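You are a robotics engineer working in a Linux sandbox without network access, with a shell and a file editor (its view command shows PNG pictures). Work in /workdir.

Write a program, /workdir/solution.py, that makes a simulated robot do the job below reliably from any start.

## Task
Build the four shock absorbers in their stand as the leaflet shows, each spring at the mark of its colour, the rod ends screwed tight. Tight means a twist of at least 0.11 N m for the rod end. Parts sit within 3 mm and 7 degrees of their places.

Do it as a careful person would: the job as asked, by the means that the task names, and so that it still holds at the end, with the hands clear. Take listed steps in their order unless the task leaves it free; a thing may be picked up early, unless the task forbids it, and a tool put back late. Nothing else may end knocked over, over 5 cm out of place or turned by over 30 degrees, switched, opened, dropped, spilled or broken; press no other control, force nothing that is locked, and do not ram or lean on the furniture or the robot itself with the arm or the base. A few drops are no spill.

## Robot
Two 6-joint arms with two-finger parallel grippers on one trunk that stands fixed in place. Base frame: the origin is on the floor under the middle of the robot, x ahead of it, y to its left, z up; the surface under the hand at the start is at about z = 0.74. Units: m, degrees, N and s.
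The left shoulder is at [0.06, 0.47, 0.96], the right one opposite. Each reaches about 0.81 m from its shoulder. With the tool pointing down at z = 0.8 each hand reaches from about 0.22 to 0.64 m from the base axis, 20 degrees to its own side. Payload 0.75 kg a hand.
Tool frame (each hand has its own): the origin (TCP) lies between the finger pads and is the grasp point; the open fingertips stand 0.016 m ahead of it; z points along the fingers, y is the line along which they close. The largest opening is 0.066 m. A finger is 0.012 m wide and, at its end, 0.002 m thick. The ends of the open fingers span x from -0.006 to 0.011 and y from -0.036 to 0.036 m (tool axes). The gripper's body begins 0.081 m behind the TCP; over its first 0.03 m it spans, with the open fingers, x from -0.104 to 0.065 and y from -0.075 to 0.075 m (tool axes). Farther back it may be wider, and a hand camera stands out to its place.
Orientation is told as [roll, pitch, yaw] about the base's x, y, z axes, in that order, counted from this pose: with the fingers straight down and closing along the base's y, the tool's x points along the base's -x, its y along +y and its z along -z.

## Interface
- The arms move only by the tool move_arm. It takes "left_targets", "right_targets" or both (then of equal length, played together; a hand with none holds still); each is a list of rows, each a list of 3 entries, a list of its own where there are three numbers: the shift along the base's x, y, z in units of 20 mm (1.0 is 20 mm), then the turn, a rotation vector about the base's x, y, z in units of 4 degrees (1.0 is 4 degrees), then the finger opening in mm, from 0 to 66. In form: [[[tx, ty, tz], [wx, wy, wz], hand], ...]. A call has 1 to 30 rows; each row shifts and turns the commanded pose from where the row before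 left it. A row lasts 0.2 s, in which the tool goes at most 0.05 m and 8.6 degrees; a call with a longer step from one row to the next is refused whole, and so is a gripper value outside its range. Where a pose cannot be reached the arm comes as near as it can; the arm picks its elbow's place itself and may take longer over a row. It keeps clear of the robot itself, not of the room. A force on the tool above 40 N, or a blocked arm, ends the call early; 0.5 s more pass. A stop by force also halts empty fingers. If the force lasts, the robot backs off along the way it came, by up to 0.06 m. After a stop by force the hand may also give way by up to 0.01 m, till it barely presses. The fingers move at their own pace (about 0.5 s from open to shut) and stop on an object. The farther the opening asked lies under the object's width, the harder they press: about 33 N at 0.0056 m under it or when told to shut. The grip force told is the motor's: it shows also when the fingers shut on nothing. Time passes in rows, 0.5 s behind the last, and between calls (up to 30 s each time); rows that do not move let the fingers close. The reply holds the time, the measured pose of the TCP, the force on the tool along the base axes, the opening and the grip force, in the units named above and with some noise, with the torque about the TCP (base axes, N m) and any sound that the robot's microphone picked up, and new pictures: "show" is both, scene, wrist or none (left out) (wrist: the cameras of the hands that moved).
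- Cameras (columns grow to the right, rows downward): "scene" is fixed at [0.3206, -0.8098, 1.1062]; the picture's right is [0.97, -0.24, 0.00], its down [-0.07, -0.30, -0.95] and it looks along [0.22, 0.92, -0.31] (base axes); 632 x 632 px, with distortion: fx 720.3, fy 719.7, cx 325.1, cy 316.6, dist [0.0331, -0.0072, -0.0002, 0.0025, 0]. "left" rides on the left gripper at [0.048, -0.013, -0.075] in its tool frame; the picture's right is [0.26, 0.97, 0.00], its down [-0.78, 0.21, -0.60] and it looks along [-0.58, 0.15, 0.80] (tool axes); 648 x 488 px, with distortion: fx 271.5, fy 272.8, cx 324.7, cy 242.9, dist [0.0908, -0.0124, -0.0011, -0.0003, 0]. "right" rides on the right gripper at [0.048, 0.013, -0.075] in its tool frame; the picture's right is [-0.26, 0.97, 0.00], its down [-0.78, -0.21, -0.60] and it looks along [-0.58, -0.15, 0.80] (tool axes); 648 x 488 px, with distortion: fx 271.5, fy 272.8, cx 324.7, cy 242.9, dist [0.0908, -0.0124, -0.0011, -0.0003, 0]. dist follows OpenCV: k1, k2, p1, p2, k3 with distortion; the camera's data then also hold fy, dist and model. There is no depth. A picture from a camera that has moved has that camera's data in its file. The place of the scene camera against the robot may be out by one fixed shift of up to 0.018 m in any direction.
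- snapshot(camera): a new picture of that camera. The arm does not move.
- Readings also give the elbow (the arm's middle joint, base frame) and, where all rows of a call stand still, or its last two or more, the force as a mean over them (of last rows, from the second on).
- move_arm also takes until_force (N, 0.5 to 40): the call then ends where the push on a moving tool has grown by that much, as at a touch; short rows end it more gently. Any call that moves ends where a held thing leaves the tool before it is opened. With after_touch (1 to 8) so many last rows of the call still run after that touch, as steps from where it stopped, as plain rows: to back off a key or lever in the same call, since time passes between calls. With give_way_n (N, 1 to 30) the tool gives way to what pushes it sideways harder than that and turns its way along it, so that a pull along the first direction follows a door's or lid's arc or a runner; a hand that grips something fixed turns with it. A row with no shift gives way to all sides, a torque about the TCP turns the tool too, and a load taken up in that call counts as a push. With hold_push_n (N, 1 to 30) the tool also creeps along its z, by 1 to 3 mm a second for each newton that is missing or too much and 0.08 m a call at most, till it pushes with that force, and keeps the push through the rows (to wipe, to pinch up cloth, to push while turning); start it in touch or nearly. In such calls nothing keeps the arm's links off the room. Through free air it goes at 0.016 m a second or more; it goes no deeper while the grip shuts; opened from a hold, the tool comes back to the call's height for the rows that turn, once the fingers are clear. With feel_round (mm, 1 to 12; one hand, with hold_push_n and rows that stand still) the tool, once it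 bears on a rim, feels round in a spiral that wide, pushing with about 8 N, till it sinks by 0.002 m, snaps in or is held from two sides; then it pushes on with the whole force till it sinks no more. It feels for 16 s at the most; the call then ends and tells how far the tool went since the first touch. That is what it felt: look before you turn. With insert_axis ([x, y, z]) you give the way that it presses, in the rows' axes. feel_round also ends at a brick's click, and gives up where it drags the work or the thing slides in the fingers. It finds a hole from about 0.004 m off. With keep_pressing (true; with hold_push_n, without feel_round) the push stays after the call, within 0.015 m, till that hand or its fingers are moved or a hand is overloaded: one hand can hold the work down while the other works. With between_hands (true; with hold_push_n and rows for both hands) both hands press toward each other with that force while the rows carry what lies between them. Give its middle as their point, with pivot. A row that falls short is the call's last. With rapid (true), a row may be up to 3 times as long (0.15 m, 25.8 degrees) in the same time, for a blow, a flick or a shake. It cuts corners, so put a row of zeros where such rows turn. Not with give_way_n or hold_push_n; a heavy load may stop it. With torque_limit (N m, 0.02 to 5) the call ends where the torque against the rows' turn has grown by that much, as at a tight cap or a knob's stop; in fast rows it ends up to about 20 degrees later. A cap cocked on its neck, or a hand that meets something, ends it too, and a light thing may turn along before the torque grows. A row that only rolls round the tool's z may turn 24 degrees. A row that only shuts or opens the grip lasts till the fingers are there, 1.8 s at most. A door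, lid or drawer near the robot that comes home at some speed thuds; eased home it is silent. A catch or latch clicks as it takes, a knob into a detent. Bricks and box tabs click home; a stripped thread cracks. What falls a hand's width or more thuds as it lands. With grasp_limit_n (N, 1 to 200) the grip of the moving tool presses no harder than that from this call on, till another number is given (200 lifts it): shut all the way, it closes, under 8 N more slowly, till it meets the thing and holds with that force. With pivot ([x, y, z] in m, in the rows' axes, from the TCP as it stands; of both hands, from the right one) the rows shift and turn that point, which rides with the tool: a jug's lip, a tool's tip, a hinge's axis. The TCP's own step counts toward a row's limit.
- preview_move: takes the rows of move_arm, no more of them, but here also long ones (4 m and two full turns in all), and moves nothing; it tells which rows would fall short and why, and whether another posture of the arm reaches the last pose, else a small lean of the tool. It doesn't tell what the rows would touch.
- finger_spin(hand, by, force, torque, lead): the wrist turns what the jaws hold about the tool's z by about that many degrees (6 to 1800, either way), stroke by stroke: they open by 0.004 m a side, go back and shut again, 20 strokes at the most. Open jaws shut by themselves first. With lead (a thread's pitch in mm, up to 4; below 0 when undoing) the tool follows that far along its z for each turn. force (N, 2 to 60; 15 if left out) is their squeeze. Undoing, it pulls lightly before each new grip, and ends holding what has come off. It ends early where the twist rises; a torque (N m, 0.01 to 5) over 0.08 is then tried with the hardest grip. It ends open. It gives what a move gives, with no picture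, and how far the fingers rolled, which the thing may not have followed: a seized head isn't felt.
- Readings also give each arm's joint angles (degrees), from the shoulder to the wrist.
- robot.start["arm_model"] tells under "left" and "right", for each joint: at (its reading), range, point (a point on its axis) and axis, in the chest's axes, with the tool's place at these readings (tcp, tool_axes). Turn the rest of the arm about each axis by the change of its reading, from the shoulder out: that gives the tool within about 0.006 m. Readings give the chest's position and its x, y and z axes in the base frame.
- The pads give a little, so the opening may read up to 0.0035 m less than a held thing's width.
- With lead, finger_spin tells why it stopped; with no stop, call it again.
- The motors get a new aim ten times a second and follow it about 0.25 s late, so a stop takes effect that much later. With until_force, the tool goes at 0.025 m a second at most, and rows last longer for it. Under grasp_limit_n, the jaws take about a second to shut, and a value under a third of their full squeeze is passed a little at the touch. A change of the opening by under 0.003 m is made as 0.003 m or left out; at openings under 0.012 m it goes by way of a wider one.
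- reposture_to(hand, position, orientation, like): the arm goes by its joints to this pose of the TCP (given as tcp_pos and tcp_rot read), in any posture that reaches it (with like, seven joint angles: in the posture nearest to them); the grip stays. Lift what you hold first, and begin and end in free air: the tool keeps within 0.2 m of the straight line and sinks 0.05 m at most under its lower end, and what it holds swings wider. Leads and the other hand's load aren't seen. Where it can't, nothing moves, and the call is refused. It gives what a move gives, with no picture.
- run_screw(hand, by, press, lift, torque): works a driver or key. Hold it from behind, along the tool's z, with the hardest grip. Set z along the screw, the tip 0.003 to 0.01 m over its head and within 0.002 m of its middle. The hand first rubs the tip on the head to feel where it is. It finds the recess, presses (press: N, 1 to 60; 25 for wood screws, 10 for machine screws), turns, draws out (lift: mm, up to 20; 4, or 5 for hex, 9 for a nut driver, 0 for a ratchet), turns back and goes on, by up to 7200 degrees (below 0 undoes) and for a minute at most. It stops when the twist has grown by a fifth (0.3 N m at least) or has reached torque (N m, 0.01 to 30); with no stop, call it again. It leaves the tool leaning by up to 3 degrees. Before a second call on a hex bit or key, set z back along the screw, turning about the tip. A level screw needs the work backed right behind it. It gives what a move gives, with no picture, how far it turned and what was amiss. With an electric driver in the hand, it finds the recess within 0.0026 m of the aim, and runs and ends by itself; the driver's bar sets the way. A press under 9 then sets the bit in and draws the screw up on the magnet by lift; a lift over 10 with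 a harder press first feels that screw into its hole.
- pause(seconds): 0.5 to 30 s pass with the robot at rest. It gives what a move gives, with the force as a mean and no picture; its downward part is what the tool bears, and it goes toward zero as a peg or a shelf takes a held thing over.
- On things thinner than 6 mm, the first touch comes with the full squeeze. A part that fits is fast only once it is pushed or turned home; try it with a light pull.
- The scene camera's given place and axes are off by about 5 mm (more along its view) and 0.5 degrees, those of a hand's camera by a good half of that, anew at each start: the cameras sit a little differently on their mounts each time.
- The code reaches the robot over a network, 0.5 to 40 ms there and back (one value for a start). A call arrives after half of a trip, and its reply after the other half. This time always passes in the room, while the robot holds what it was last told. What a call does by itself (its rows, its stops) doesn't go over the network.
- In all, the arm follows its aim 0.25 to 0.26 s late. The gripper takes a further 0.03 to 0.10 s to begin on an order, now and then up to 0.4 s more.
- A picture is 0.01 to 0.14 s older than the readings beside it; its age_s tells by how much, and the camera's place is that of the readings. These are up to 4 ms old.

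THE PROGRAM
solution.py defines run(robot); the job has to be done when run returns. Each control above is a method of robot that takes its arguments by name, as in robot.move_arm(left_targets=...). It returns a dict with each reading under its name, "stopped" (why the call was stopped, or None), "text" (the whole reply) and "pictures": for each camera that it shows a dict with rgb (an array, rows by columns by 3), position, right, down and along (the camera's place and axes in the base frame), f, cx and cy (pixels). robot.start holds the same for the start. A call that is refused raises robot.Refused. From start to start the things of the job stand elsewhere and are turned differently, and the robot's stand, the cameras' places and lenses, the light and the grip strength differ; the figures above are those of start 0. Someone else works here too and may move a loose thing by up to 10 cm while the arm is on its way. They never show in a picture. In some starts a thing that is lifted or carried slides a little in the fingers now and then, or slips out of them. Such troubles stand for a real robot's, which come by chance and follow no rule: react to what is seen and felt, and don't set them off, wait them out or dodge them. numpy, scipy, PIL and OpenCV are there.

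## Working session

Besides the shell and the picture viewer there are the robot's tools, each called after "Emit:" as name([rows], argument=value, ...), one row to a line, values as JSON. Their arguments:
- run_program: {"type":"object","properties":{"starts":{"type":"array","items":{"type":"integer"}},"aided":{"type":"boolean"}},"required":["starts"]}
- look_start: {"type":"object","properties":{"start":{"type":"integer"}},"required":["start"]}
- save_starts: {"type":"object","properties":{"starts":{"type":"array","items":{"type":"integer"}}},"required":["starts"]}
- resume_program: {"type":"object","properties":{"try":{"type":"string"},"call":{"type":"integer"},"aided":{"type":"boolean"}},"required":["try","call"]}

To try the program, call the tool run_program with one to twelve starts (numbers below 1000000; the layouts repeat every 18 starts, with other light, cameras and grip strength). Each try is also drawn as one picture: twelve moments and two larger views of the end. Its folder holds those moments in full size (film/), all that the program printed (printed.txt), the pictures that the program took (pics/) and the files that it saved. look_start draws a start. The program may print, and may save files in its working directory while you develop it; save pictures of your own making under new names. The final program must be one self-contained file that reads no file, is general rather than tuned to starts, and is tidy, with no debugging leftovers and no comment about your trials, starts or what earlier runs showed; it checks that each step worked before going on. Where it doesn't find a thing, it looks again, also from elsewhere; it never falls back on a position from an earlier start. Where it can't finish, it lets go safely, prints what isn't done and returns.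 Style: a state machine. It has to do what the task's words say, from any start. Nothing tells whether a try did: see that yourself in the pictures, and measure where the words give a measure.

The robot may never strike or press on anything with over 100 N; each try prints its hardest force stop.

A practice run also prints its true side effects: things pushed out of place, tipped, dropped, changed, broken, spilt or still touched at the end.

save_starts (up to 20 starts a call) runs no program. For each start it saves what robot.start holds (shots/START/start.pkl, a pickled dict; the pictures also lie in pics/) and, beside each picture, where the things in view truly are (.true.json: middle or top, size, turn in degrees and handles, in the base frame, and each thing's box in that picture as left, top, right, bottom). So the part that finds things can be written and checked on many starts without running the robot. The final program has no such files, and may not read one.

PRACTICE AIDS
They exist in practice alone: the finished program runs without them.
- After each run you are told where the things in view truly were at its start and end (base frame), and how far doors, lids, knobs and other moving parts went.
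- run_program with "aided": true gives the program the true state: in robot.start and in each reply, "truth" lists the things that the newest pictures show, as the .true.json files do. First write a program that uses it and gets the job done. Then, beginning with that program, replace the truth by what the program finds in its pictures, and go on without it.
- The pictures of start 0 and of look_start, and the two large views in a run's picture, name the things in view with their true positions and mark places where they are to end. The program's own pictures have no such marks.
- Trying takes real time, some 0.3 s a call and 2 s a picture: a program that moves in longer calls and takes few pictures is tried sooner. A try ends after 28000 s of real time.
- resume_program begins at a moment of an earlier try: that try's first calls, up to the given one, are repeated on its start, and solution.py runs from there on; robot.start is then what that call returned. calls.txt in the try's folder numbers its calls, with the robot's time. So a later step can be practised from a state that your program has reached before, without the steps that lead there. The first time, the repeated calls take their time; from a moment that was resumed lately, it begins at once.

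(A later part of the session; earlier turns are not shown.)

```bash
cd /workdir; cat src/10_geometry.py src/20_vision.py
```

```text
"""Build four shock absorbers in their stand.

Lengths are in mm, angles in degrees, poses are 4 x 4 matrices. The world frame sits on the board under
the middle of the stand: z up, y along the row of slots toward the red mark.
"""
import itertools

import cv2
import numpy as np
from scipy.spatial import ConvexHull
from scipy.spatial.transform import Rotation

cv2.setNumThreads(1)
UP = np.array([0.0, 0.0, 1.0])


# ---------------------------------------------------------------- geometry

def spin(axis, degrees):
    """Turn about the x, y or z axis (0, 1, 2); takes arrays of angles too."""
    angle = np.radians(np.asarray(degrees, float))
    pose = np.tile(np.eye(4), angle.shape + (1, 1))
    i, j = (axis + 1) % 3, (axis + 2) % 3
    pose[..., i, i] = pose[..., j, j] = np.cos(angle)
    pose[..., j, i] = np.sin(angle)
    pose[..., i, j] = -np.sin(angle)
    return pose


def rx(degrees):
    return spin(0, degrees)


def ry(degrees):
    return spin(1, degrees)


def rz(degrees):
    return spin(2, degrees)


def shift(x, y, z):
    pose = np.eye(4)
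    pose[:3, 3] = x, y, z
    return pose


def raised(pose, height):
    return shift(0, 0, height) @ pose


def inverse(pose):
    return np.linalg.inv(pose)


def carry(pose, points):
    """Points of a frame, given in that frame's parent."""
    return np.asarray(points, float) @ np.swapaxes(pose[..., :3, :3], -1, -2) + (
        pose[..., None, :3, 3] if pose.ndim > 2 else pose[:3, 3])


def twist(vector):
    """Pose from a shift and a rotation vector."""
    pose = shift(*vector[:3])
    pose[:3, :3] = cv2.Rodrigues(np.radians(np.asarray(vector[3:], float)))[0]
    return pose


def untwist(pose):
    turn = Rotation.from_matrix(pose[..., :3, :3]).as_rotvec(degrees=True)
    return np.concatenate([pose[..., :3, 3], turn], -1)


def nudged(pose, vector):
    """The pose shifted, and turned about its own origin, along its parent's axes."""
    moved = twist(np.r_[0, 0, 0, vector[3:]]) @ pose
    moved[:3, 3] = pose[:3, 3] + vector[:3]
    return moved


def gap(start, end):
    """The vector that nudges one pose into the other."""
    vector = untwist(end @ inverse(start))
    vector[..., :3] = end[..., :3, 3] - start[..., :3, 3]
    return vector


def length(vector):
    return np.linalg.norm(vector, axis=-1)


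def unit(vector):
    return vector / np.maximum(length(vector), 1e-12)[..., None]


def angle_between(a, b):
    return np.degrees(np.arccos(np.clip((unit(a) * unit(b)).sum(-1), -1, 1)))


def box_corners(xs, ys, zs):
    return np.array(list(itertools.product(xs, ys, zs)), float)


def ring_points(radius, z, count):
    angle = np.arange(count) * 2 * np.pi / count
    return np.c_[radius * np.cos(angle), radius * np.sin(angle), np.full(count, float(z))]


class Solid:
    """A convex body, kept as the planes of its faces."""

    def __init__(self, corners, planes=None):
        self.corners = np.asarray(corners, float)
        self.planes = np.unique(ConvexHull(corners).equations.round(6), axis=0) if planes is None else planes

    def at(self, pose):
        return Solid(carry(pose, self.corners), self.planes @ inverse(pose))

    def distance(self, points):
        """Distance from the nearest face's plane; negative inside."""
        return (points @ self.planes[:, :3].T + self.planes[:, 3]).max(-1)

    def hides(self, eye, points, margin):
        """Which lines of sight pass through the body grown by the margin."""
        room = margin - (self.planes[:, :3] @ eye + self.planes[:, 3])
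        rate = (points - eye) @ self.planes[:, :3].T
        reach = room / np.where(abs(rate) < 1e-9, 1e-9, rate)
        enter = np.where(rate < 0, reach, 0).max(-1)
        leave = np.where(rate >= 0, reach, 1).min(-1)
        return np.maximum(enter, 0) < np.minimum(leave, 1)


def box(xs, ys, zs):
    return Solid(box_corners(xs, ys, zs))


def drum(radius, low, high, sides=16):
    return Solid(np.vstack([ring_points(radius, low, sides), ring_points(radius, high, sides)]))


# ---------------------------------------------------------------- pictures

def sample(image, pixels):
    """Interpolated values of an image at an array of (column, row) places."""
    flat = pixels.reshape(-1, 2).astype(np.float32)
    padded = np.resize(flat, (len(flat) // 1024 + 1, 1024, 2))
    values = cv2.remap(image, padded, None, cv2.INTER_LINEAR, borderMode=cv2.BORDER_REPLICATE)
    return values.reshape((-1,) + image.shape[2:])[:len(flat)].reshape(pixels.shape[:-1] + image.shape[2:])


class View:
    """A picture, the pose of its camera, and the bodies known to be in the way."""

    def __init__(self, picture, pose, screens=()):
        self.rgb = np.asarray(picture["rgb"])[..., :3].astype(np.float32)
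        self.focal = np.array([picture["f"], picture.get("fy", picture["f"])])
        self.centre = np.array([picture["cx"], picture["cy"]])
        self.lens = np.array(picture.get("dist", [0, 0, 0, 0, 0]), float)
        self.pose = pose
        self.screens = list(screens)

    @property
    def eye(self):
        return self.pose[:3, 3]

    def move_to(self, pose):
        """Correct the camera's pose; the screens ride along."""
        change = pose @ inverse(self.pose)
        self.screens = [screen.at(change) for screen in self.screens]
        self.pose = pose

    def project(self, points):
        local = (points - self.eye) @ self.pose[:3, :3]
        depth = np.maximum(local[..., 2], 1e-3)
        x, y = np.clip(local[..., 0] / depth, -2, 2), np.clip(local[..., 1] / depth, -2, 2)
        k1, k2, p1, p2, k3 = self.lens
        r2 = np.minimum(x * x + y * y, 3.0)
        scale = 1 + r2 * (k1 + r2 * (k2 + r2 * k3))
        u = x * scale + 2 * p1 * x * y + p2 * (r2 + 2 * x * x)
        v = y * scale + 2 * p2 * x * y + p1 * (r2 + 2 * y * y)
        return np.stack([u, v], -1) * self.focal + self.centre

    def rays(self, pixels):
        matrix = np.array([[self.focal[0], 0, self.centre[0]], [0, self.focal[1], self.centre[1]], [0, 0, 1]])
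        flat = cv2.undistortPointsIter(np.array(pixels, float).reshape(-1, 1, 2), matrix, self.lens, None, None,
                                       (cv2.TERM_CRITERIA_COUNT, 20, 0)).reshape(-1, 2)
        return np.c_[flat, np.ones(len(flat))] @ self.pose[:3, :3].T

    def on_level(self, pixels, z):
        rays = self.rays(pixels)
        return self.eye + rays * (z - self.eye[2]) / np.minimum(rays[:, 2:], -1e-3)

    def shows(self, points, others=(), margin=1.0):
        """Which points lie in the picture with nothing known in front of them."""
        pixels = self.project(points)
        seen = ((pixels > 3) & (pixels < np.array(self.rgb.shape[1::-1]) - 4)).all(-1)
        for solid in itertools.chain(self.screens, others):
            seen[seen] = ~solid.hides(self.eye, points[seen], margin)
        return seen


class Outline:
    """Points on a body's edges, with the edge's direction, its outer side, and the change of colour across it.

    The colour is a weighting of red, green and blue that rises outward; all zeros stands for any change.
    """

    def __init__(self, points, along, outward, colour):
        self.points, self.along, self.outward, self.colour = (
            np.array(np.broadcast_to(np.asarray(a, float), np.shape(points))) for a in (points, along, outward, colour))

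    def __getitem__(self, keep):
        return Outline(self.points[keep], self.along[keep], self.outward[keep], self.colour[keep])

    def __len__(self):
        return len(self.points)

    def at(self, pose):
        turn = pose[:3, :3].T
        return Outline(carry(pose, self.points), self.along @ turn, self.outward @ turn, self.colour)

    @staticmethod
    def join(pieces):
        return Outline(*(np.vstack([getattr(piece, field) for piece in pieces])
                         for field in ("points", "along", "outward", "colour")))

    @staticmethod
    def line(start, end, count, outward, colour):
        start, end = np.array(start, float), np.array(end, float)
        return Outline(np.linspace(start, end, count + 2)[1:-1], unit(end - start), outward, colour)

    @staticmethod
    def rectangle(xs, ys, z, counts, colour):
        return Outline.join(
            [Outline.line((x, ys[0], z), (x, ys[1], z), counts[0], (side, 0, 0), colour) for x, side in zip(xs, (-1, 1))]
            + [Outline.line((xs[0], y, z), (xs[1], y, z), counts[1], (0, side, 0), colour) for y, side in zip(ys, (-1, 1))])

    def traced(self, view):
        """Pixels, and unit vectors along and across the edge in the picture."""
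        pixels = view.project(self.points)
        along = unit(view.project(self.points + 0.1 * self.along) - pixels)
        across = along[:, ::-1] * [1, -1]
        side = ((view.project(self.points + 0.1 * self.outward) - pixels) * across).sum(1)
        return pixels, along, across * np.where(side < 0, -1, 1)[:, None]


ANY = np.zeros(3)
LIGHTER = np.full(3, 0.5)
DARKER = -LIGHTER
EDGE_STEP = 0.5


def edge_profiles(view, outline, radius):
    """Strength of the expected edge at offsets across each outline point."""
    pixels, along, across = outline.traced(view)
    offsets = np.arange(-radius - 1.5, radius + 1.51, EDGE_STEP)
    places = pixels[:, None] + across[:, None] * offsets[:, None]
    profile = sum(sample(view.rgb, places + k * along[:, None]) for k in (-1, 0, 1)) / 3
    change = profile[:, 2:] - profile[:, :-2]
    signed = (change * outline.colour[:, None]).sum(2)
    strength = np.where(outline.colour.any(1)[:, None], signed, length(change))
    return pixels, across, offsets[1:-1], strength


def find_edges(view, outline, radius, weakest=4.0):
    """The edge nearest each outline point: where it is, the way across it, and whether there is one."""
    pixels, across, offsets, strength = edge_profiles(view, outline, radius)
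    before, here, after = strength[:, :-2], strength[:, 1:-1], strength[:, 2:]
    peaks = np.where((here >= before) & (here >= after) & (here > weakest), np.sqrt(abs(here)), 0)
    rows = np.arange(len(pixels))
    best = np.argmax(peaks * np.exp(-0.5 * (offsets[1:-1] / radius) ** 2), 1)
    a, b, c = before[rows, best], here[rows, best], after[rows, best]
    offset = offsets[1:-1][best] + EDGE_STEP * np.clip((a - c) / (2 * (a - 2 * b + c) - 1e-9), -1, 1)
    return pixels + across * offset[:, None], across, peaks[rows, best] > 0


def edge_slopes(view, points, across, pivot):
    """Pixels across the edge for each mm and degree by which the body is nudged."""
    pixels = view.project(points)
    slope = np.stack([((view.project(points + 0.01 * e) - pixels) * across).sum(1) / 0.01 for e in np.eye(3)], 1)
    return np.hstack([slope, np.radians(np.cross(points - pivot, slope))])


class Fit:
    """A pose, its covariance as a nudge, and how many outline points were looked for and found."""

    def __init__(self, pose, spread, sought=0, found=0):
        self.pose, self.sought, self.found = pose, sought, found
        self.spread = np.diag(np.square(spread)) if np.ndim(spread) == 1 else spread

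    @property
    def share(self):
        return self.found / max(self.sought, 1)


EDGE_NOISE = 0.7


def fit_outline(view, outline_at, guess, radii, weakest=4.0):
    """Pull a pose onto the picture's edges, in ever narrower searches; outline_at gives the visible outline."""
    prior = np.linalg.inv(guess.spread)
    pose, weight, miss, outline = guess.pose, prior, np.zeros(0), ()
    for radius in radii:
        outline = outline_at(pose)
        if len(outline) < 6:
            return Fit(guess.pose, guess.spread)
        targets, across, present = find_edges(view, outline, radius, weakest)
        own = carry(inverse(pose), outline.points[present])
        targets, across = targets[present], across[present]
        for scale in (radius / 2, radius / 3, radius / 4, radius / 4):
            points = carry(pose, own)
            miss = ((targets - view.project(points)) * across).sum(1)
            slopes = edge_slopes(view, points, across, pose[:3, 3])
            trust = 1 / (1 + (miss / scale) ** 2) / max(EDGE_NOISE, scale) ** 2
            weight = prior + slopes.T @ (slopes * trust[:, None])
            pose = nudged(pose, np.linalg.solve(weight, slopes.T @ (miss * trust) + prior @ gap(pose, guess.pose)))
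    return Fit(pose, np.linalg.inv(weight), len(outline), int((abs(miss) < 0.8).sum()))
```

```bash
cd /workdir; cat src/30_arm.py
```

```text
# ---------------------------------------------------------------- arms

SHOULDER = (60.0, 470.0, 960.0)
ELBOW = (59.5, 0.0, 300.0)
FOREARM, HAND = 300.0, 199.7
JOINT_LOW = np.array([-170.0, -95, 30, -168, 10, -170])
JOINT_HIGH = np.array([170.0, 67.5, 170, 168, 120, 170])
COMMAND_LOW = np.array([-174.0, -103, 16, -174, 3, -174])
COMMAND_HIGH = np.array([174.0, 69.5, 177, 174, 125, 174])
SAG = np.array([0, 1.25, 1.1, 6.0, 7.0, 0])
FRICTION = np.array([0.12, 0.8, 0.46, 0.2, 0.26, 0.15])
RUN_UP = np.array([0.3, 0.9, 0.5, 0.45, 0.45, 0.4])
ROW_SHIFT, ROW_TURN, CALL_ROWS = 45.0, 8.0, 30
WIDEST = 66.0
NOMINAL_MOUNT = np.array([[-0.2560, -0.7756, -0.5770, 48.3], [0.9667, -0.2055, -0.1527, 12.8],
                          [-0.0005, -0.5969, 0.8023, -74.7], [0, 0, 0, 1]])
FINGER_TIP = 15.9
FINGER_BLADE = Solid([(-0.7, 0, FINGER_TIP), (9.5, 0, FINGER_TIP), (-0.7, 2, FINGER_TIP), (9.5, 2, FINGER_TIP),
                      (15.4, 2.5, -15), (15.4, 15.1, -15), (-13, 15, -15), (-28, 6, -58), (-28, 24, -58),
                      (24, 5, -58), (24, 24, -58)])
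FINGER_KNUCKLE = drum(12, 2, 22, 10).at(shift(22, 0, -45) @ rx(-90))
MIRROR = np.diag([1.0, -1, 1, 1])
HAND_BODY = [box((-32, 30), (-75, 75), (-100, -60)), box((28, 66), (-25, 25), (-97, -75)),
             Solid([(x, y, z) for x, z in ((-100, -98), (-110, -120), (-65, -139), (-30, -135), (-30, -115))
                    for y in (-25, 25)]), box((-36, 36), (-38, 38), (-225, -100))]
TRUNK_EDGE = np.array([174.0, 840.0])


def finger_solids(opening):
    return [solid.at(side @ shift(0, opening / 2, 0))
            for side in (np.eye(4), MIRROR) for solid in (FINGER_BLADE, FINGER_KNUCKLE)]


HAND_POINTS = np.vstack([(solid.corners[:, None] + solid.corners).reshape(-1, 3) / 2 for solid in HAND_BODY]
                        + [solid.corners for solid in finger_solids(WIDEST)[::2]])
HAND_POINTS = np.unique(HAND_POINTS, axis=0)


def finger_outline(opening):
    half = Outline.join([
        Outline.line((-0.72, 0.08, FINGER_TIP), (-20.8, 5.55, -40), 26, (-1, -1, 0), LIGHTER),
        Outline.line((0.5, 0.08, FINGER_TIP), (8.5, 0.08, FINGER_TIP), 7, (0, -1, 0.5), LIGHTER),
        Outline.line((9.5, 0.58, FINGER_TIP), (15.4, 15.1, -15), 18, (1, 0.5, 1), LIGHTER)]).at(shift(0, opening / 2, 0))
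    return Outline.join([half, half.at(MIRROR)])


def links(sign, joints):
    """Frames of the shoulder, the elbow, the wrist and the tool in the base frame."""
    q = np.moveaxis(np.asarray(joints, float), -1, 0)
    shoulder = shift(SHOULDER[0], -sign * SHOULDER[1], SHOULDER[2]) @ rz(sign * q[0]) @ ry(q[1])
    elbow = shoulder @ shift(*ELBOW) @ ry(q[2])
    wrist = elbow @ shift(0, 0, FOREARM) @ rz(sign * q[3]) @ ry(q[4])
    return shoulder, elbow, wrist, wrist @ rz(sign * q[5]) @ shift(0, 0, HAND)


def joints_for(sign, tool):
    """Joint angles, elbow up and wrist bent forward, for tool poses in the base frame; NaN out of reach."""
    wrist = tool[..., :3, 3] - HAND * tool[..., :3, 2] - [SHOULDER[0], -sign * SHOULDER[1], SHOULDER[2]]
    upper, crank = np.hypot(ELBOW[0], ELBOW[2]), np.arctan2(ELBOW[0], ELBOW[2])
    cosine = (length(wrist) ** 2 - upper ** 2 - FOREARM ** 2) / (2 * upper * FOREARM)
    bend = np.arccos(np.where(abs(cosine) <= 1, cosine, np.nan))
    waist = np.degrees(np.arctan2(wrist[..., 1], wrist[..., 0]))
    lift = np.degrees(np.arctan2(length(wrist[..., :2]), wrist[..., 2]) - crank
                      - np.arctan2(FOREARM * np.sin(bend), upper + FOREARM * cosine))
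    elbow = np.degrees(bend + crank)
    rest = ry(-lift - elbow) @ rz(-waist) @ tool
    return np.stack([sign * waist, lift, elbow, sign * np.degrees(np.arctan2(rest[..., 1, 2], rest[..., 0, 2])),
                     np.degrees(np.arccos(np.clip(rest[..., 2, 2], -1, 1))),
                     sign * np.degrees(np.arctan2(rest[..., 2, 1], -rest[..., 2, 0]))], -1)


def weight_levers(sign, joints):
    """Lever of the arm's own weight on each joint, in m of the hand's weight."""
    shoulder, elbow, wrist, tool = links(sign, joints)
    s, e, w = shoulder[..., :3, 3], elbow[..., :3, 3], wrist[..., :3, 3]
    hand, fore, upper = w + 90 * tool[..., :3, 2], (e + w) / 2, (s + e) / 2

    def lever(point, origin, axis):
        return (np.cross(point - origin, -UP) * axis).sum(-1) / 1000

    pitch = shoulder[..., :3, 1]
    none = np.zeros(s.shape[:-1])
    return np.stack([none, lever(hand, s, pitch) + 0.9 * lever(fore, s, pitch) + 0.8 * lever(upper, s, pitch),
                     lever(hand, e, pitch) + 0.9 * lever(fore, e, pitch), sign * lever(hand, w, elbow[..., :3, 2]),
                     lever(hand, w, wrist[..., :3, 1]), none], -1)


def hanging(heading, tilt, roll=0):
    """Tool orientation with the fingers tilted from straight down toward the heading."""
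    return rz(heading) @ ry(180 - np.asarray(tilt)) @ rz(roll)


class Calibration:
    """Where the tool truly is for given joint readings, learnt from the camera's views of the stand.

    The unknowns are the joints' offsets, their give under the arm's weight, the base's place and the tool's.
    """
    DOUBT = np.array([1.5, 1.5, 1.5, 4, 4, 3] + [0.01, 1.5, 1.5, 4, 4, 0.01]
                     + [40, 40, 3, 0.15, 0.15, 1.5] + [1.5, 1.5, 2.5, 0.3, 0.3, 0.3])

    def __init__(self, sign, base):
        self.sign, self.base = sign, base
        self.values = np.zeros(len(self.DOUBT))
        self.sightings = []

    def tool(self, joints, values=None):
        values = self.values if values is None else values
        true = joints + values[:6] + values[6:12] * weight_levers(self.sign, joints)
        return twist(values[12:18]) @ self.base @ links(self.sign, true)[3] @ twist(values[18:])

    def joints(self, tool):
        values = self.values
        true = joints_for(self.sign, inverse(twist(values[12:18]) @ self.base) @ tool @ inverse(twist(values[18:])))
        read = true - values[:6]
        for _ in range(2):
            read = true - values[:6] - values[6:12] * weight_levers(self.sign, read)
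        return read

    def learn(self, joints, tool, spread):
        """Add a measured tool pose; sightings from postures like this one count the most."""
        self.sightings = self.sightings[:8] + self.sightings[8:][-30:] + [(joints, tool, spread)]
        postures, tools, spreads = (np.array(column) for column in zip(*self.sightings))
        far = 1 - np.exp(-length((postures - joints) * [1, 1, 1, 0.4, 0.4, 0.4]) / 25)
        slack = (0.15 + 0.55 * far)[:, None] * [1, 1, 1, 0.3, 0.3, 0.3]
        whiten = np.linalg.inv(np.linalg.cholesky(spreads + slack[:, None] ** 2 * np.eye(6)))

        def misses(values):
            return (whiten @ gap(self.tool(postures, values), tools)[..., None])[..., 0]

        for step in range(3 if len(postures) < 8 else 1):
            miss = misses(self.values)
            trust = np.repeat(1 / (1 + (length(miss) / 6) ** 2), 6) if len(postures) > 3 else np.ones(miss.size)
            slopes = np.stack([(miss - misses(self.values + 0.01 * e)).ravel() / 0.01
                               for e in np.eye(len(self.values))], 1)
            weight = slopes.T @ (slopes * trust[:, None]) + np.diag(self.DOUBT ** -2.0)
            self.values = self.values + np.linalg.solve(
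                weight, slopes.T @ (miss.ravel() * trust) - self.values / self.DOUBT ** 2)


class Blocked(Exception):
    """The robot ended a move early."""


class Arm:
    """One arm, moved in the world frame with the lag of its joints made good."""

    def __init__(self, robot, name, base):
        self.robot, self.name = robot, name
        self.sign = 1 if name == "right" else -1
        self.model = Calibration(self.sign, base)
        self.mount = NOMINAL_MOUNT if self.sign > 0 else MIRROR @ NOMINAL_MOUNT @ np.diag([-1.0, 1, 1, 1])
        self.trim = np.zeros((2, 6))
        self.asked = WIDEST
        self.read(robot.start)
        self.command = self.joints.copy()

    def read(self, reply):
        self.reply = reply
        pose = shift(*np.array(reply[self.name + "_tcp_pos"]) * 1000)
        pose[:3, :3] = Rotation.from_euler("xyz", reply[self.name + "_tcp_rot"], degrees=True).as_matrix()
        self.joints = joints_for(self.sign, pose @ ry(180))
        if np.isnan(self.joints).any():
            self.joints = np.delete(reply[self.name + "_joint angles"], 2)
        self.opening = reply[self.name + "_grip_width"] * 1000

    @property
    def tool(self):
        return self.model.tool(self.joints)

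    def can_reach(self, joints):
        return ((joints > JOINT_LOW) & (joints < JOINT_HIGH)).all(-1)

    def trunk_room(self, joints):
        """Room to spare between the hand and the robot's own cross bar."""
        points = carry(links(self.sign, joints)[3], HAND_POINTS)
        return length(np.maximum(points[..., ::2] - TRUNK_EDGE, 0)).min(-1) - 14

    def reposture(self, joints):
        """Go by the robot's own planner, after which the commanded pose is known exactly."""
        pose = links(self.sign, joints)[3] @ ry(180)
        angles = Rotation.from_matrix(pose[:3, :3]).as_euler("xyz", degrees=True)
        self.read(self.robot.reposture_to(hand=self.name, position=(pose[:3, 3] / 1000).tolist(),
                                          orientation=angles.tolist(), like=np.insert(joints, 2, 0).tolist()))
        self.command = np.array(joints, float)

    def lag(self, joints, way):
        """How far the command has to lead a joint that is moving the given way."""
        return way * FRICTION - SAG * weight_levers(self.sign, joints) + np.where(way > 0, *self.trim)

    def follow(self, path, rest=0, picture=False, gain=0.4, **options):
        """Lead the joints along a path, one row to each of its points."""
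        commands, reached, lead = [self.command], self.joints.copy(), self.command - self.joints
        way = np.zeros(6)
        for joints in path:
            moving = abs(joints - reached) > 0.02
            way = np.where(moving, np.sign(joints - reached), way)
            reached = np.where(moving, joints, reached)
            commands.append(reached + np.where(way == 0, lead, self.lag(reached, way)))
        commands[1:] = np.clip(commands[1:], COMMAND_LOW, COMMAND_HIGH)
        self.play(np.array(commands), rest, picture, **options)
        surprise = (self.command - self.joints - self.lag(self.joints, way)) * abs(way)
        surprise /= max(1.0, abs(surprise).max() / 0.8)
        self.trim = np.clip(self.trim + gain * surprise * np.where([way > 0, way < 0], 1, 0.6), -1.5, 1.5)

    def play(self, commands, rest, picture=False, **options):
        """Send commanded joint angles as rows, split where a row would be too long."""
        poses = links(self.sign, commands)[3]
        steps = gap(poses[:-1], poses[1:]) if len(poses) > 1 else np.zeros((0, 6))
        rows = []
        for step in steps:
            pieces = int(max(length(step[:3]) / 49.5, length(step[3:]) / 8.5)) + 1
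            rows += [[(step[:3] / pieces / 20).tolist(), (step[3:] / pieces / 4).tolist(), self.asked]] * pieces
        rows += [[[0, 0, 0], [0, 0, 0], self.asked]] * rest
        self.command = commands[-1]
        if len(steps):
            options.setdefault("give_way_n", 30)
        self.send(rows, picture, **options)

    def send(self, rows, picture=False, **options):
        for first in range(0, len(rows), CALL_ROWS):
            if picture and first + CALL_ROWS >= len(rows):
                options["show"] = "wrist"
            self.read(self.robot.move_arm(**{self.name + "_targets": rows[first:first + CALL_ROWS]}, **options))
            if self.reply["stopped"]:
                self.command = self.joints + self.lag(self.joints, np.ones(6)) - FRICTION
                raise Blocked(self.reply["stopped"])
            if self.name + " hand out of reach" in self.reply["text"]:
                self.command = self.joints + self.lag(self.joints, np.ones(6)) - FRICTION
                raise Blocked("out of reach")

    def paced(self, path, fastest=1.0):
        """A finely divided joint path resampled to rows that start and end gently."""
        poses = links(self.sign, path)[3]
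        steps = gap(poses[:-1], poses[1:])
        cost = np.maximum.reduce([length(steps[:, :3]) / ROW_SHIFT, length(steps[:, 3:]) / ROW_TURN,
                                  abs(np.diff(path, axis=0)).max(1) / 12]) / fastest
        clock = np.r_[0, np.cumsum(cost + 1e-9)]
        rows = np.r_[0.45, np.ones(max(int(np.ceil(clock[-1] - 1.2)), 0)), 0.55, 0.2]
        ticks = np.cumsum(rows) / rows.sum() * clock[-1]
        return np.stack([np.interp(ticks, clock, column) for column in path.T], 1)

    def straight(self, goal, start=None):
        """Joint path that takes the tool straight to a pose."""
        start = self.tool if start is None else start
        vector = gap(start, goal)
        count = int(max(length(vector[:3]) / 5, length(vector[3:]) / 2)) + 2
        return self.model.joints(np.array([nudged(start, vector * t) for t in np.linspace(0, 1, count)]))

    def slide(self, goal, speed=15.0, **options):
        """Move the tool straight to a pose, by about so many mm a row."""
        path = self.straight(goal)
        if np.isnan(path).any():
            raise Blocked("out of reach")
        self.follow(self.paced(path, speed / ROW_SHIFT), **options)

    def land(self, goal, point=(0, 0, 0), tolerance=0.4, tries=5):
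        """Put a point of the tool where it is in the goal pose; says whether that worked.

        Every try ends with each joint moving as it will in a descent, so that its friction repeats itself.
        """
        joints = self.model.joints(goal)
        way = np.where(self.model.joints(raised(goal, -5)) > joints, 1.0, -1.0)
        if np.isnan(joints).any():
            raise Blocked("out of reach")
        for attempt in range(tries):
            self.follow([joints - way * RUN_UP * share for share in (1, 1, 0.4, 0.1, 0)], rest=1, gain=0.7 if attempt else 0.9)
            error = carry(self.tool, point) - carry(goal, point)
            if length(error[:2]) < tolerance * (1 + 0.15 * attempt) and abs(error[2]) < 1.2 + 0.3 * attempt:
                return True
        return False

    def sink(self, depth, speed=2.0, **options):
        """Go straight down with the joints' lag left as it is; gives how far the tool really went."""
        start = self.tool
        rows = int(np.ceil(abs(depth) / speed))
        path = self.model.joints(np.array([raised(start, -step) for step in np.linspace(0, depth, rows + 1)]))
        if np.isnan(path).any():
            raise Blocked("out of reach")
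        self.play(np.clip(self.command + path - path[0], COMMAND_LOW, COMMAND_HIGH), 1, **options)
        return start[2, 3] - self.tool[2, 3]

    def relax(self):
        """Put the command in the middle of the joints' friction, so that the arm does not creep."""
        self.play(np.array([self.command, self.joints + (self.lag(self.joints, 1) + self.lag(self.joints, -1)) / 2]), 0)

    def roll(self, degrees, step=23.0, rest=0, **options):
        """Turn the last joint alone, clockwise as the tool looks."""
        count = int(np.ceil(abs(degrees) / step))
        turn = links(self.sign, self.command)[3][:3, 2] * degrees / count / 4
        self.command = self.command + np.r_[np.zeros(5), self.sign * degrees]
        self.send([[[0, 0, 0], turn.tolist(), self.asked]] * count + [[[0, 0, 0], [0, 0, 0], self.asked]] * rest,
                  give_way_n=30, **options)

    def grip(self, opening, force=None, picture=False):
        self.asked = float(np.clip(opening, 0, WIDEST))
        options = {"grasp_limit_n": force} if force else {}
        self.play(self.command[None], 1, picture, **options)

    def view(self, picture=None):
        """The hand camera's picture that came with the last reply, or a new one."""
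        picture = picture or (self.reply.get("pictures") or {}).get(self.name)
        if picture is None:
            self.play(self.command[None], 1, True)
            picture = self.reply["pictures"][self.name]
        tool = self.tool
        return View(picture, tool @ self.mount, [solid.at(tool) for solid in finger_solids(self.opening)])

    def find_mount(self, view):
        """Measure where the camera sits on the hand by the outline of the open fingers."""
        outline = finger_outline(self.opening)
        own = View({"rgb": view.rgb, "f": view.focal[0], "fy": view.focal[1], "cx": view.centre[0],
                    "cy": view.centre[1], "dist": view.lens}, self.mount)
        own.rgb = 60 * np.log(view.rgb + 20)

        def visible(pose):
            placed = outline.at(pose @ shift(*-self.mount[:3, 3]))
            return placed[own.shows(placed.points)]

        fit = fit_outline(own, visible, Fit(shift(*self.mount[:3, 3]), [4, 4, 4, 0.3, 0.3, 0.3]), (24, 20, 12, 6, 3), 8)
        own.rgb = view.rgb
        fit = fit_outline(own, visible, Fit(fit.pose, [2, 2, 2, 0.3, 0.3, 0.3]), (2, 2))
        if fit.found > 50:
            self.mount = inverse(fit.pose @ shift(*-self.mount[:3, 3])) @ self.mount
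        return fit.found > 50
```

```bash
cd /workdir; cat src/40_stand.py src/50_parts.py
```

```text
# ---------------------------------------------------------------- the stand

BOARD_HEIGHT = 749.0
PLATE_TOP, BLOCK_TOP = 8.2, 20.8
SLOTS = (-72.0, -24.0, 24.0, 72.0)
LABEL_X, LABEL_Y = (-38.75, -21.6), (6.0, 90.0)
STAND_BLOCK = box((-17.45, 17.45), (-97.5, 97.5), (0, BLOCK_TOP))
STAND_PLATE = box((-41.1, 40.8), (-103.9, 103.9), (0, PLATE_TOP))
STAND_OUTLINE = Outline.join(
    [Outline.rectangle(LABEL_X, LABEL_Y, PLATE_TOP, (28, 8), (0, 0.5, 0.5)),
     Outline.rectangle(LABEL_X, (-LABEL_Y[1], -LABEL_Y[0]), PLATE_TOP, (28, 8), (0, 0, 1)),
     Outline.rectangle((-41.1, 40.8), (-103.9, 103.9), PLATE_TOP, (40, 16), (0, 0, -1)),
     Outline.rectangle((-17.45, 17.45), (-97.5, 97.5), BLOCK_TOP, (40, 8), DARKER)]
    + [Outline.rectangle((-4.1, 4.1), (y - 6.55, y + 6.55), BLOCK_TOP, (5, 3), LIGHTER) for y in SLOTS])


def search_labels(view, reach, turns):
    """Match the red and the yellow mark against the picture laid flat; gives a score and the stand's pose."""
    cell = 2.0
    smooth = cv2.GaussianBlur(view.rgb, (0, 0), 1) + 8
    red = np.clip(np.log(smooth[..., 0] / smooth[..., 1]) - 0.3, 0, 0.8)
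    yellow = np.clip(np.log(smooth[..., 1] / smooth[..., 2]) - 0.6, 0, 0.8) * (red < 0.2)
    ticks = np.arange(-reach - 120, reach + 121, cell)
    grid = np.stack(np.meshgrid(ticks, ticks, [PLATE_TOP], indexing="ij"), -1)[:, :, 0]
    pixels = view.project(grid)
    inside = ((pixels > 0) & (pixels < view.rgb.shape[1::-1])).all(-1)
    flats = [sample(layer, pixels) * inside for layer in (red, yellow)]
    ticks = np.arange(-120, 121, cell)
    patch = np.stack(np.meshgrid(ticks, ticks, [0], indexing="ij"), -1)[:, :, 0]
    best = (-np.inf, None)
    for turn, size in itertools.product(turns, (0.88, 1.0, 1.13)):
        own = carry(rz(-turn), patch) / size
        scores = []
        for flat, side in zip(flats, (1, -1)):
            outside = np.maximum(abs(own[..., 0] - np.mean(LABEL_X)) - np.ptp(LABEL_X) / 2,
                                 abs(side * own[..., 1] - np.mean(LABEL_Y)) - np.ptp(LABEL_Y) / 2)
            inner, rim = outside < 0, (outside > 1) & (outside < 8)
            kernel = (inner / inner.sum() - rim / rim.sum()).astype(np.float32)
            scores.append(cv2.matchTemplate(flat.astype(np.float32), kernel, cv2.TM_CCORR))
        score = np.minimum(*scores) + 0.5 * sum(scores)
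        i, j = np.unravel_index(np.argmax(score), score.shape)
        if score[i, j] > best[0]:
            place = np.array([i * cell - reach, j * cell - reach, 0])
            best = (score[i, j], shift(*(view.eye + (place - view.eye) / size)) @ rz(turn))
    return best


def fit_stand(view, guess, radii, others=()):
    def visible(pose):
        outline = STAND_OUTLINE.at(pose)
        outline = outline[~STAND_BLOCK.at(pose).hides(view.eye, outline.points, -0.2)]
        return outline[view.shows(outline.points, others, 2.0)]

    return fit_outline(view, visible, guess, radii)


def sight_stand(arm, view, guess, radii, others=()):
    """Take the camera's pose from the stand's edges and teach it to the arm's model."""
    fit = fit_stand(view, guess, radii, others)
    if fit.found < 70 or fit.share < 0.4:
        return False
    view.move_to(inverse(fit.pose) @ view.pose)
    tool = view.pose @ inverse(arm.mount)
    lever = np.eye(6)
    lever[:3, 3:] = np.radians(np.cross(np.eye(3), tool[:3, 3])).T
    arm.model.learn(arm.joints, tool, 2 * lever @ fit.spread @ lever.T)
    return True


# ---------------------------------------------------------------- the bench

BOARD_X, BOARD_Y, TABLE_TOP = (-186.0, 140.0), (-300.0, 300.0), -9.0
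LEAFLET_X, LEAFLET_LEAN = 188.0, 0.36
PEGS = [(65.6, -135.0 - 48 * i) for i in range(4)]
PINS = [(-94.4, -135.0 - 48 * i) for i in range(4)]
RACK_X, RACK_Y, RACK_HEIGHT = (-21.0, 7.5), [135.0 + 48 * i for i in range(4)], 17.0


def ground_at(points, margin=0.0):
    """Height of the board or the table under the points."""
    x, y = points[..., 0], points[..., 1]
    on_board = (x > BOARD_X[0] - margin) & (x < BOARD_X[1] + margin) & (abs(y) < BOARD_Y[1] + margin)
    return np.where(on_board, 0.0, TABLE_TOP)


def ball_chain(start, end, radius):
    """A rod as a row of balls (x, y, z, radius), which is how obstacles are kept."""
    count = int(length(np.subtract(end, start)) / max(radius, 4)) + 2
    return np.c_[np.linspace(start, end, count), np.full(count, radius)]


def upright_chain(low, high, radius):
    return ball_chain((0, 0, low), (0, 0, high), radius)


def balls_at(pose, balls):
    return np.c_[carry(pose, balls[:, :3]), balls[:, 3]]


FIXED_BALLS = np.vstack(
    [ball_chain((x, -90, 12), (x, 90, 12), 9.5) for x in (-9, 9)]
    + [ball_chain((x, -98, 1), (x, 98, 1), 7.5) for x in (-35, 35)]
    + [[(x, y, 5.5, 9)] for x, y in PEGS] + [[(x, y, 3, 2)] for x, y in PINS]
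    + [ball_chain((x, RACK_Y[0] - 13, 3), (x, RACK_Y[-1] + 13, 3), 5) for x in RACK_X]
    + [[(x, y + side, 12, 2.5)] for x in RACK_X for y in RACK_Y for side in (-11, 11)]
    + [[(245, 370, 10, 110)]])


# ---------------------------------------------------------------- kinds of parts

PAD = np.array([(-0.7, 0, FINGER_TIP), (9.5, 0, FINGER_TIP), (15.4, 0, -15), (-11.8, 0, -15)])


def pads_around(tilt, camera_above, dip):
    """Pose of a tilted tool whose pads are centred on the origin and reach that far below it."""
    turned = hanging(0, tilt, 180 * camera_above)
    corners = carry(turned, PAD)
    sides = np.roll(corners, 1, 0) - corners
    level = corners[:, 2].min() + dip
    share = (level - corners[:, 2]) / (sides[:, 2] + 1e-9)
    crossings = (corners[:, 0] + share * sides[:, 0])[(share >= 0) & (share <= 1)]
    return shift(-crossings.mean(), 0, -level) @ turned


class Rest:
    """A way in which a part lies on a flat top, and the grasps for it (tool poses in the part's frame).

    The part is taken at the contact height of its axis, which is lift above the top.
    """

    def __init__(self, tilt, lift, contact, dip):
        self.tilt, self.contact = tilt, contact
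        self.standing = tilt % 180 == 0
        self.pose = shift(0, 0, lift) @ ry(tilt) @ shift(0, 0, -contact)
        tilts = (0, 10, 18, 26, 33, 40, 47) if self.standing else (-48, -40, -32, -26, -20, -10, 0, 10, 20, 30, 40, 48)
        self.grasps = np.array([inverse(self.pose) @ raised(pads_around(lean, above, dip), lift)
                                for lean in tilts for above in (0, 1)])


class Kind:
    """A kind of part. Its frame has the origin under its foot and z up, as it stands in the finished job.

    Heights in the stand: seat is where the foot ends, entry where it first meets something narrow.
    """

    def __init__(self, name, height, width, seat, entry, squeeze, balls, rests, reversible=False):
        self.name, self.height, self.width, self.seat, self.entry = name, height, width, seat, entry
        self.squeeze, self.balls, self.rests, self.reversible = squeeze, balls, rests, reversible
        self.grasps = np.concatenate([rest.grasps for rest in rests])
        self.rest_of_grasp = np.array([index for index, rest in enumerate(rests) for _ in rest.grasps])


DAMPER = Kind("damper", 105, 17.3, 9.5, 21.0, 25,
              np.vstack([[(0, 0, 6, 6)], np.c_[ring_points(7, 17.5, 8), np.full(8, 5.6)],
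                         upright_chain(27, 54, 9), upright_chain(63, 103, 2)]),
              [Rest(94.8, 10.3, 43, 6)])
COLLAR = Kind("collar", 9, 24.0, 32.0, 70.0, 14, np.c_[ring_points(8, 4.5, 8), np.full(8, 5.0)],
              [Rest(0, 5, 5, 4.0), Rest(90, 12, 4.5, 4)], reversible=True)
SPRING = Kind("spring", 58, 23.0, 41.0, 70.0, 12, upright_chain(9, 49, 12.5),
              [Rest(0, 47, 47, 7), Rest(90, 11.5, 42, 6)], reversible=True)
CUP = Kind("cup", 14, 24.0, 93.0, 115.0, 16, np.c_[ring_points(6, 8, 8), np.full(8, 6.6)],
           [Rest(0, 10.5, 10.5, 5.5), Rest(62, 12.2, 10.5, 4.5), Rest(180, 4.5, 9.5, 3.6)])
ROD_END = Kind("rod end", 24, 12.0, 107.0, 115.0, 20, upright_chain(4, 18, 6),
               [Rest(0, 18, 18, 4.5), Rest(97, 5.5, 7.5, 4.4)])
KINDS = (DAMPER, COLLAR, SPRING, CUP, ROD_END)
SHOCK_TOP = DAMPER.seat + DAMPER.height


class Part:
    def __init__(self, kind, pose, colour=None):
        self.kind, self.pose, self.colour = kind, pose, colour

    @property
    def middle(self):
        return carry(self.pose, (0, 0, self.kind.height / 2))

    @property
    def tilt(self):
        return angle_between(self.pose[:3, 2], UP)

    @property
    def balls(self):
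        return balls_at(self.pose, self.kind.balls)

    @property
    def reversed_pose(self):
        return self.pose @ shift(0, 0, self.kind.height) @ rx(180)
```

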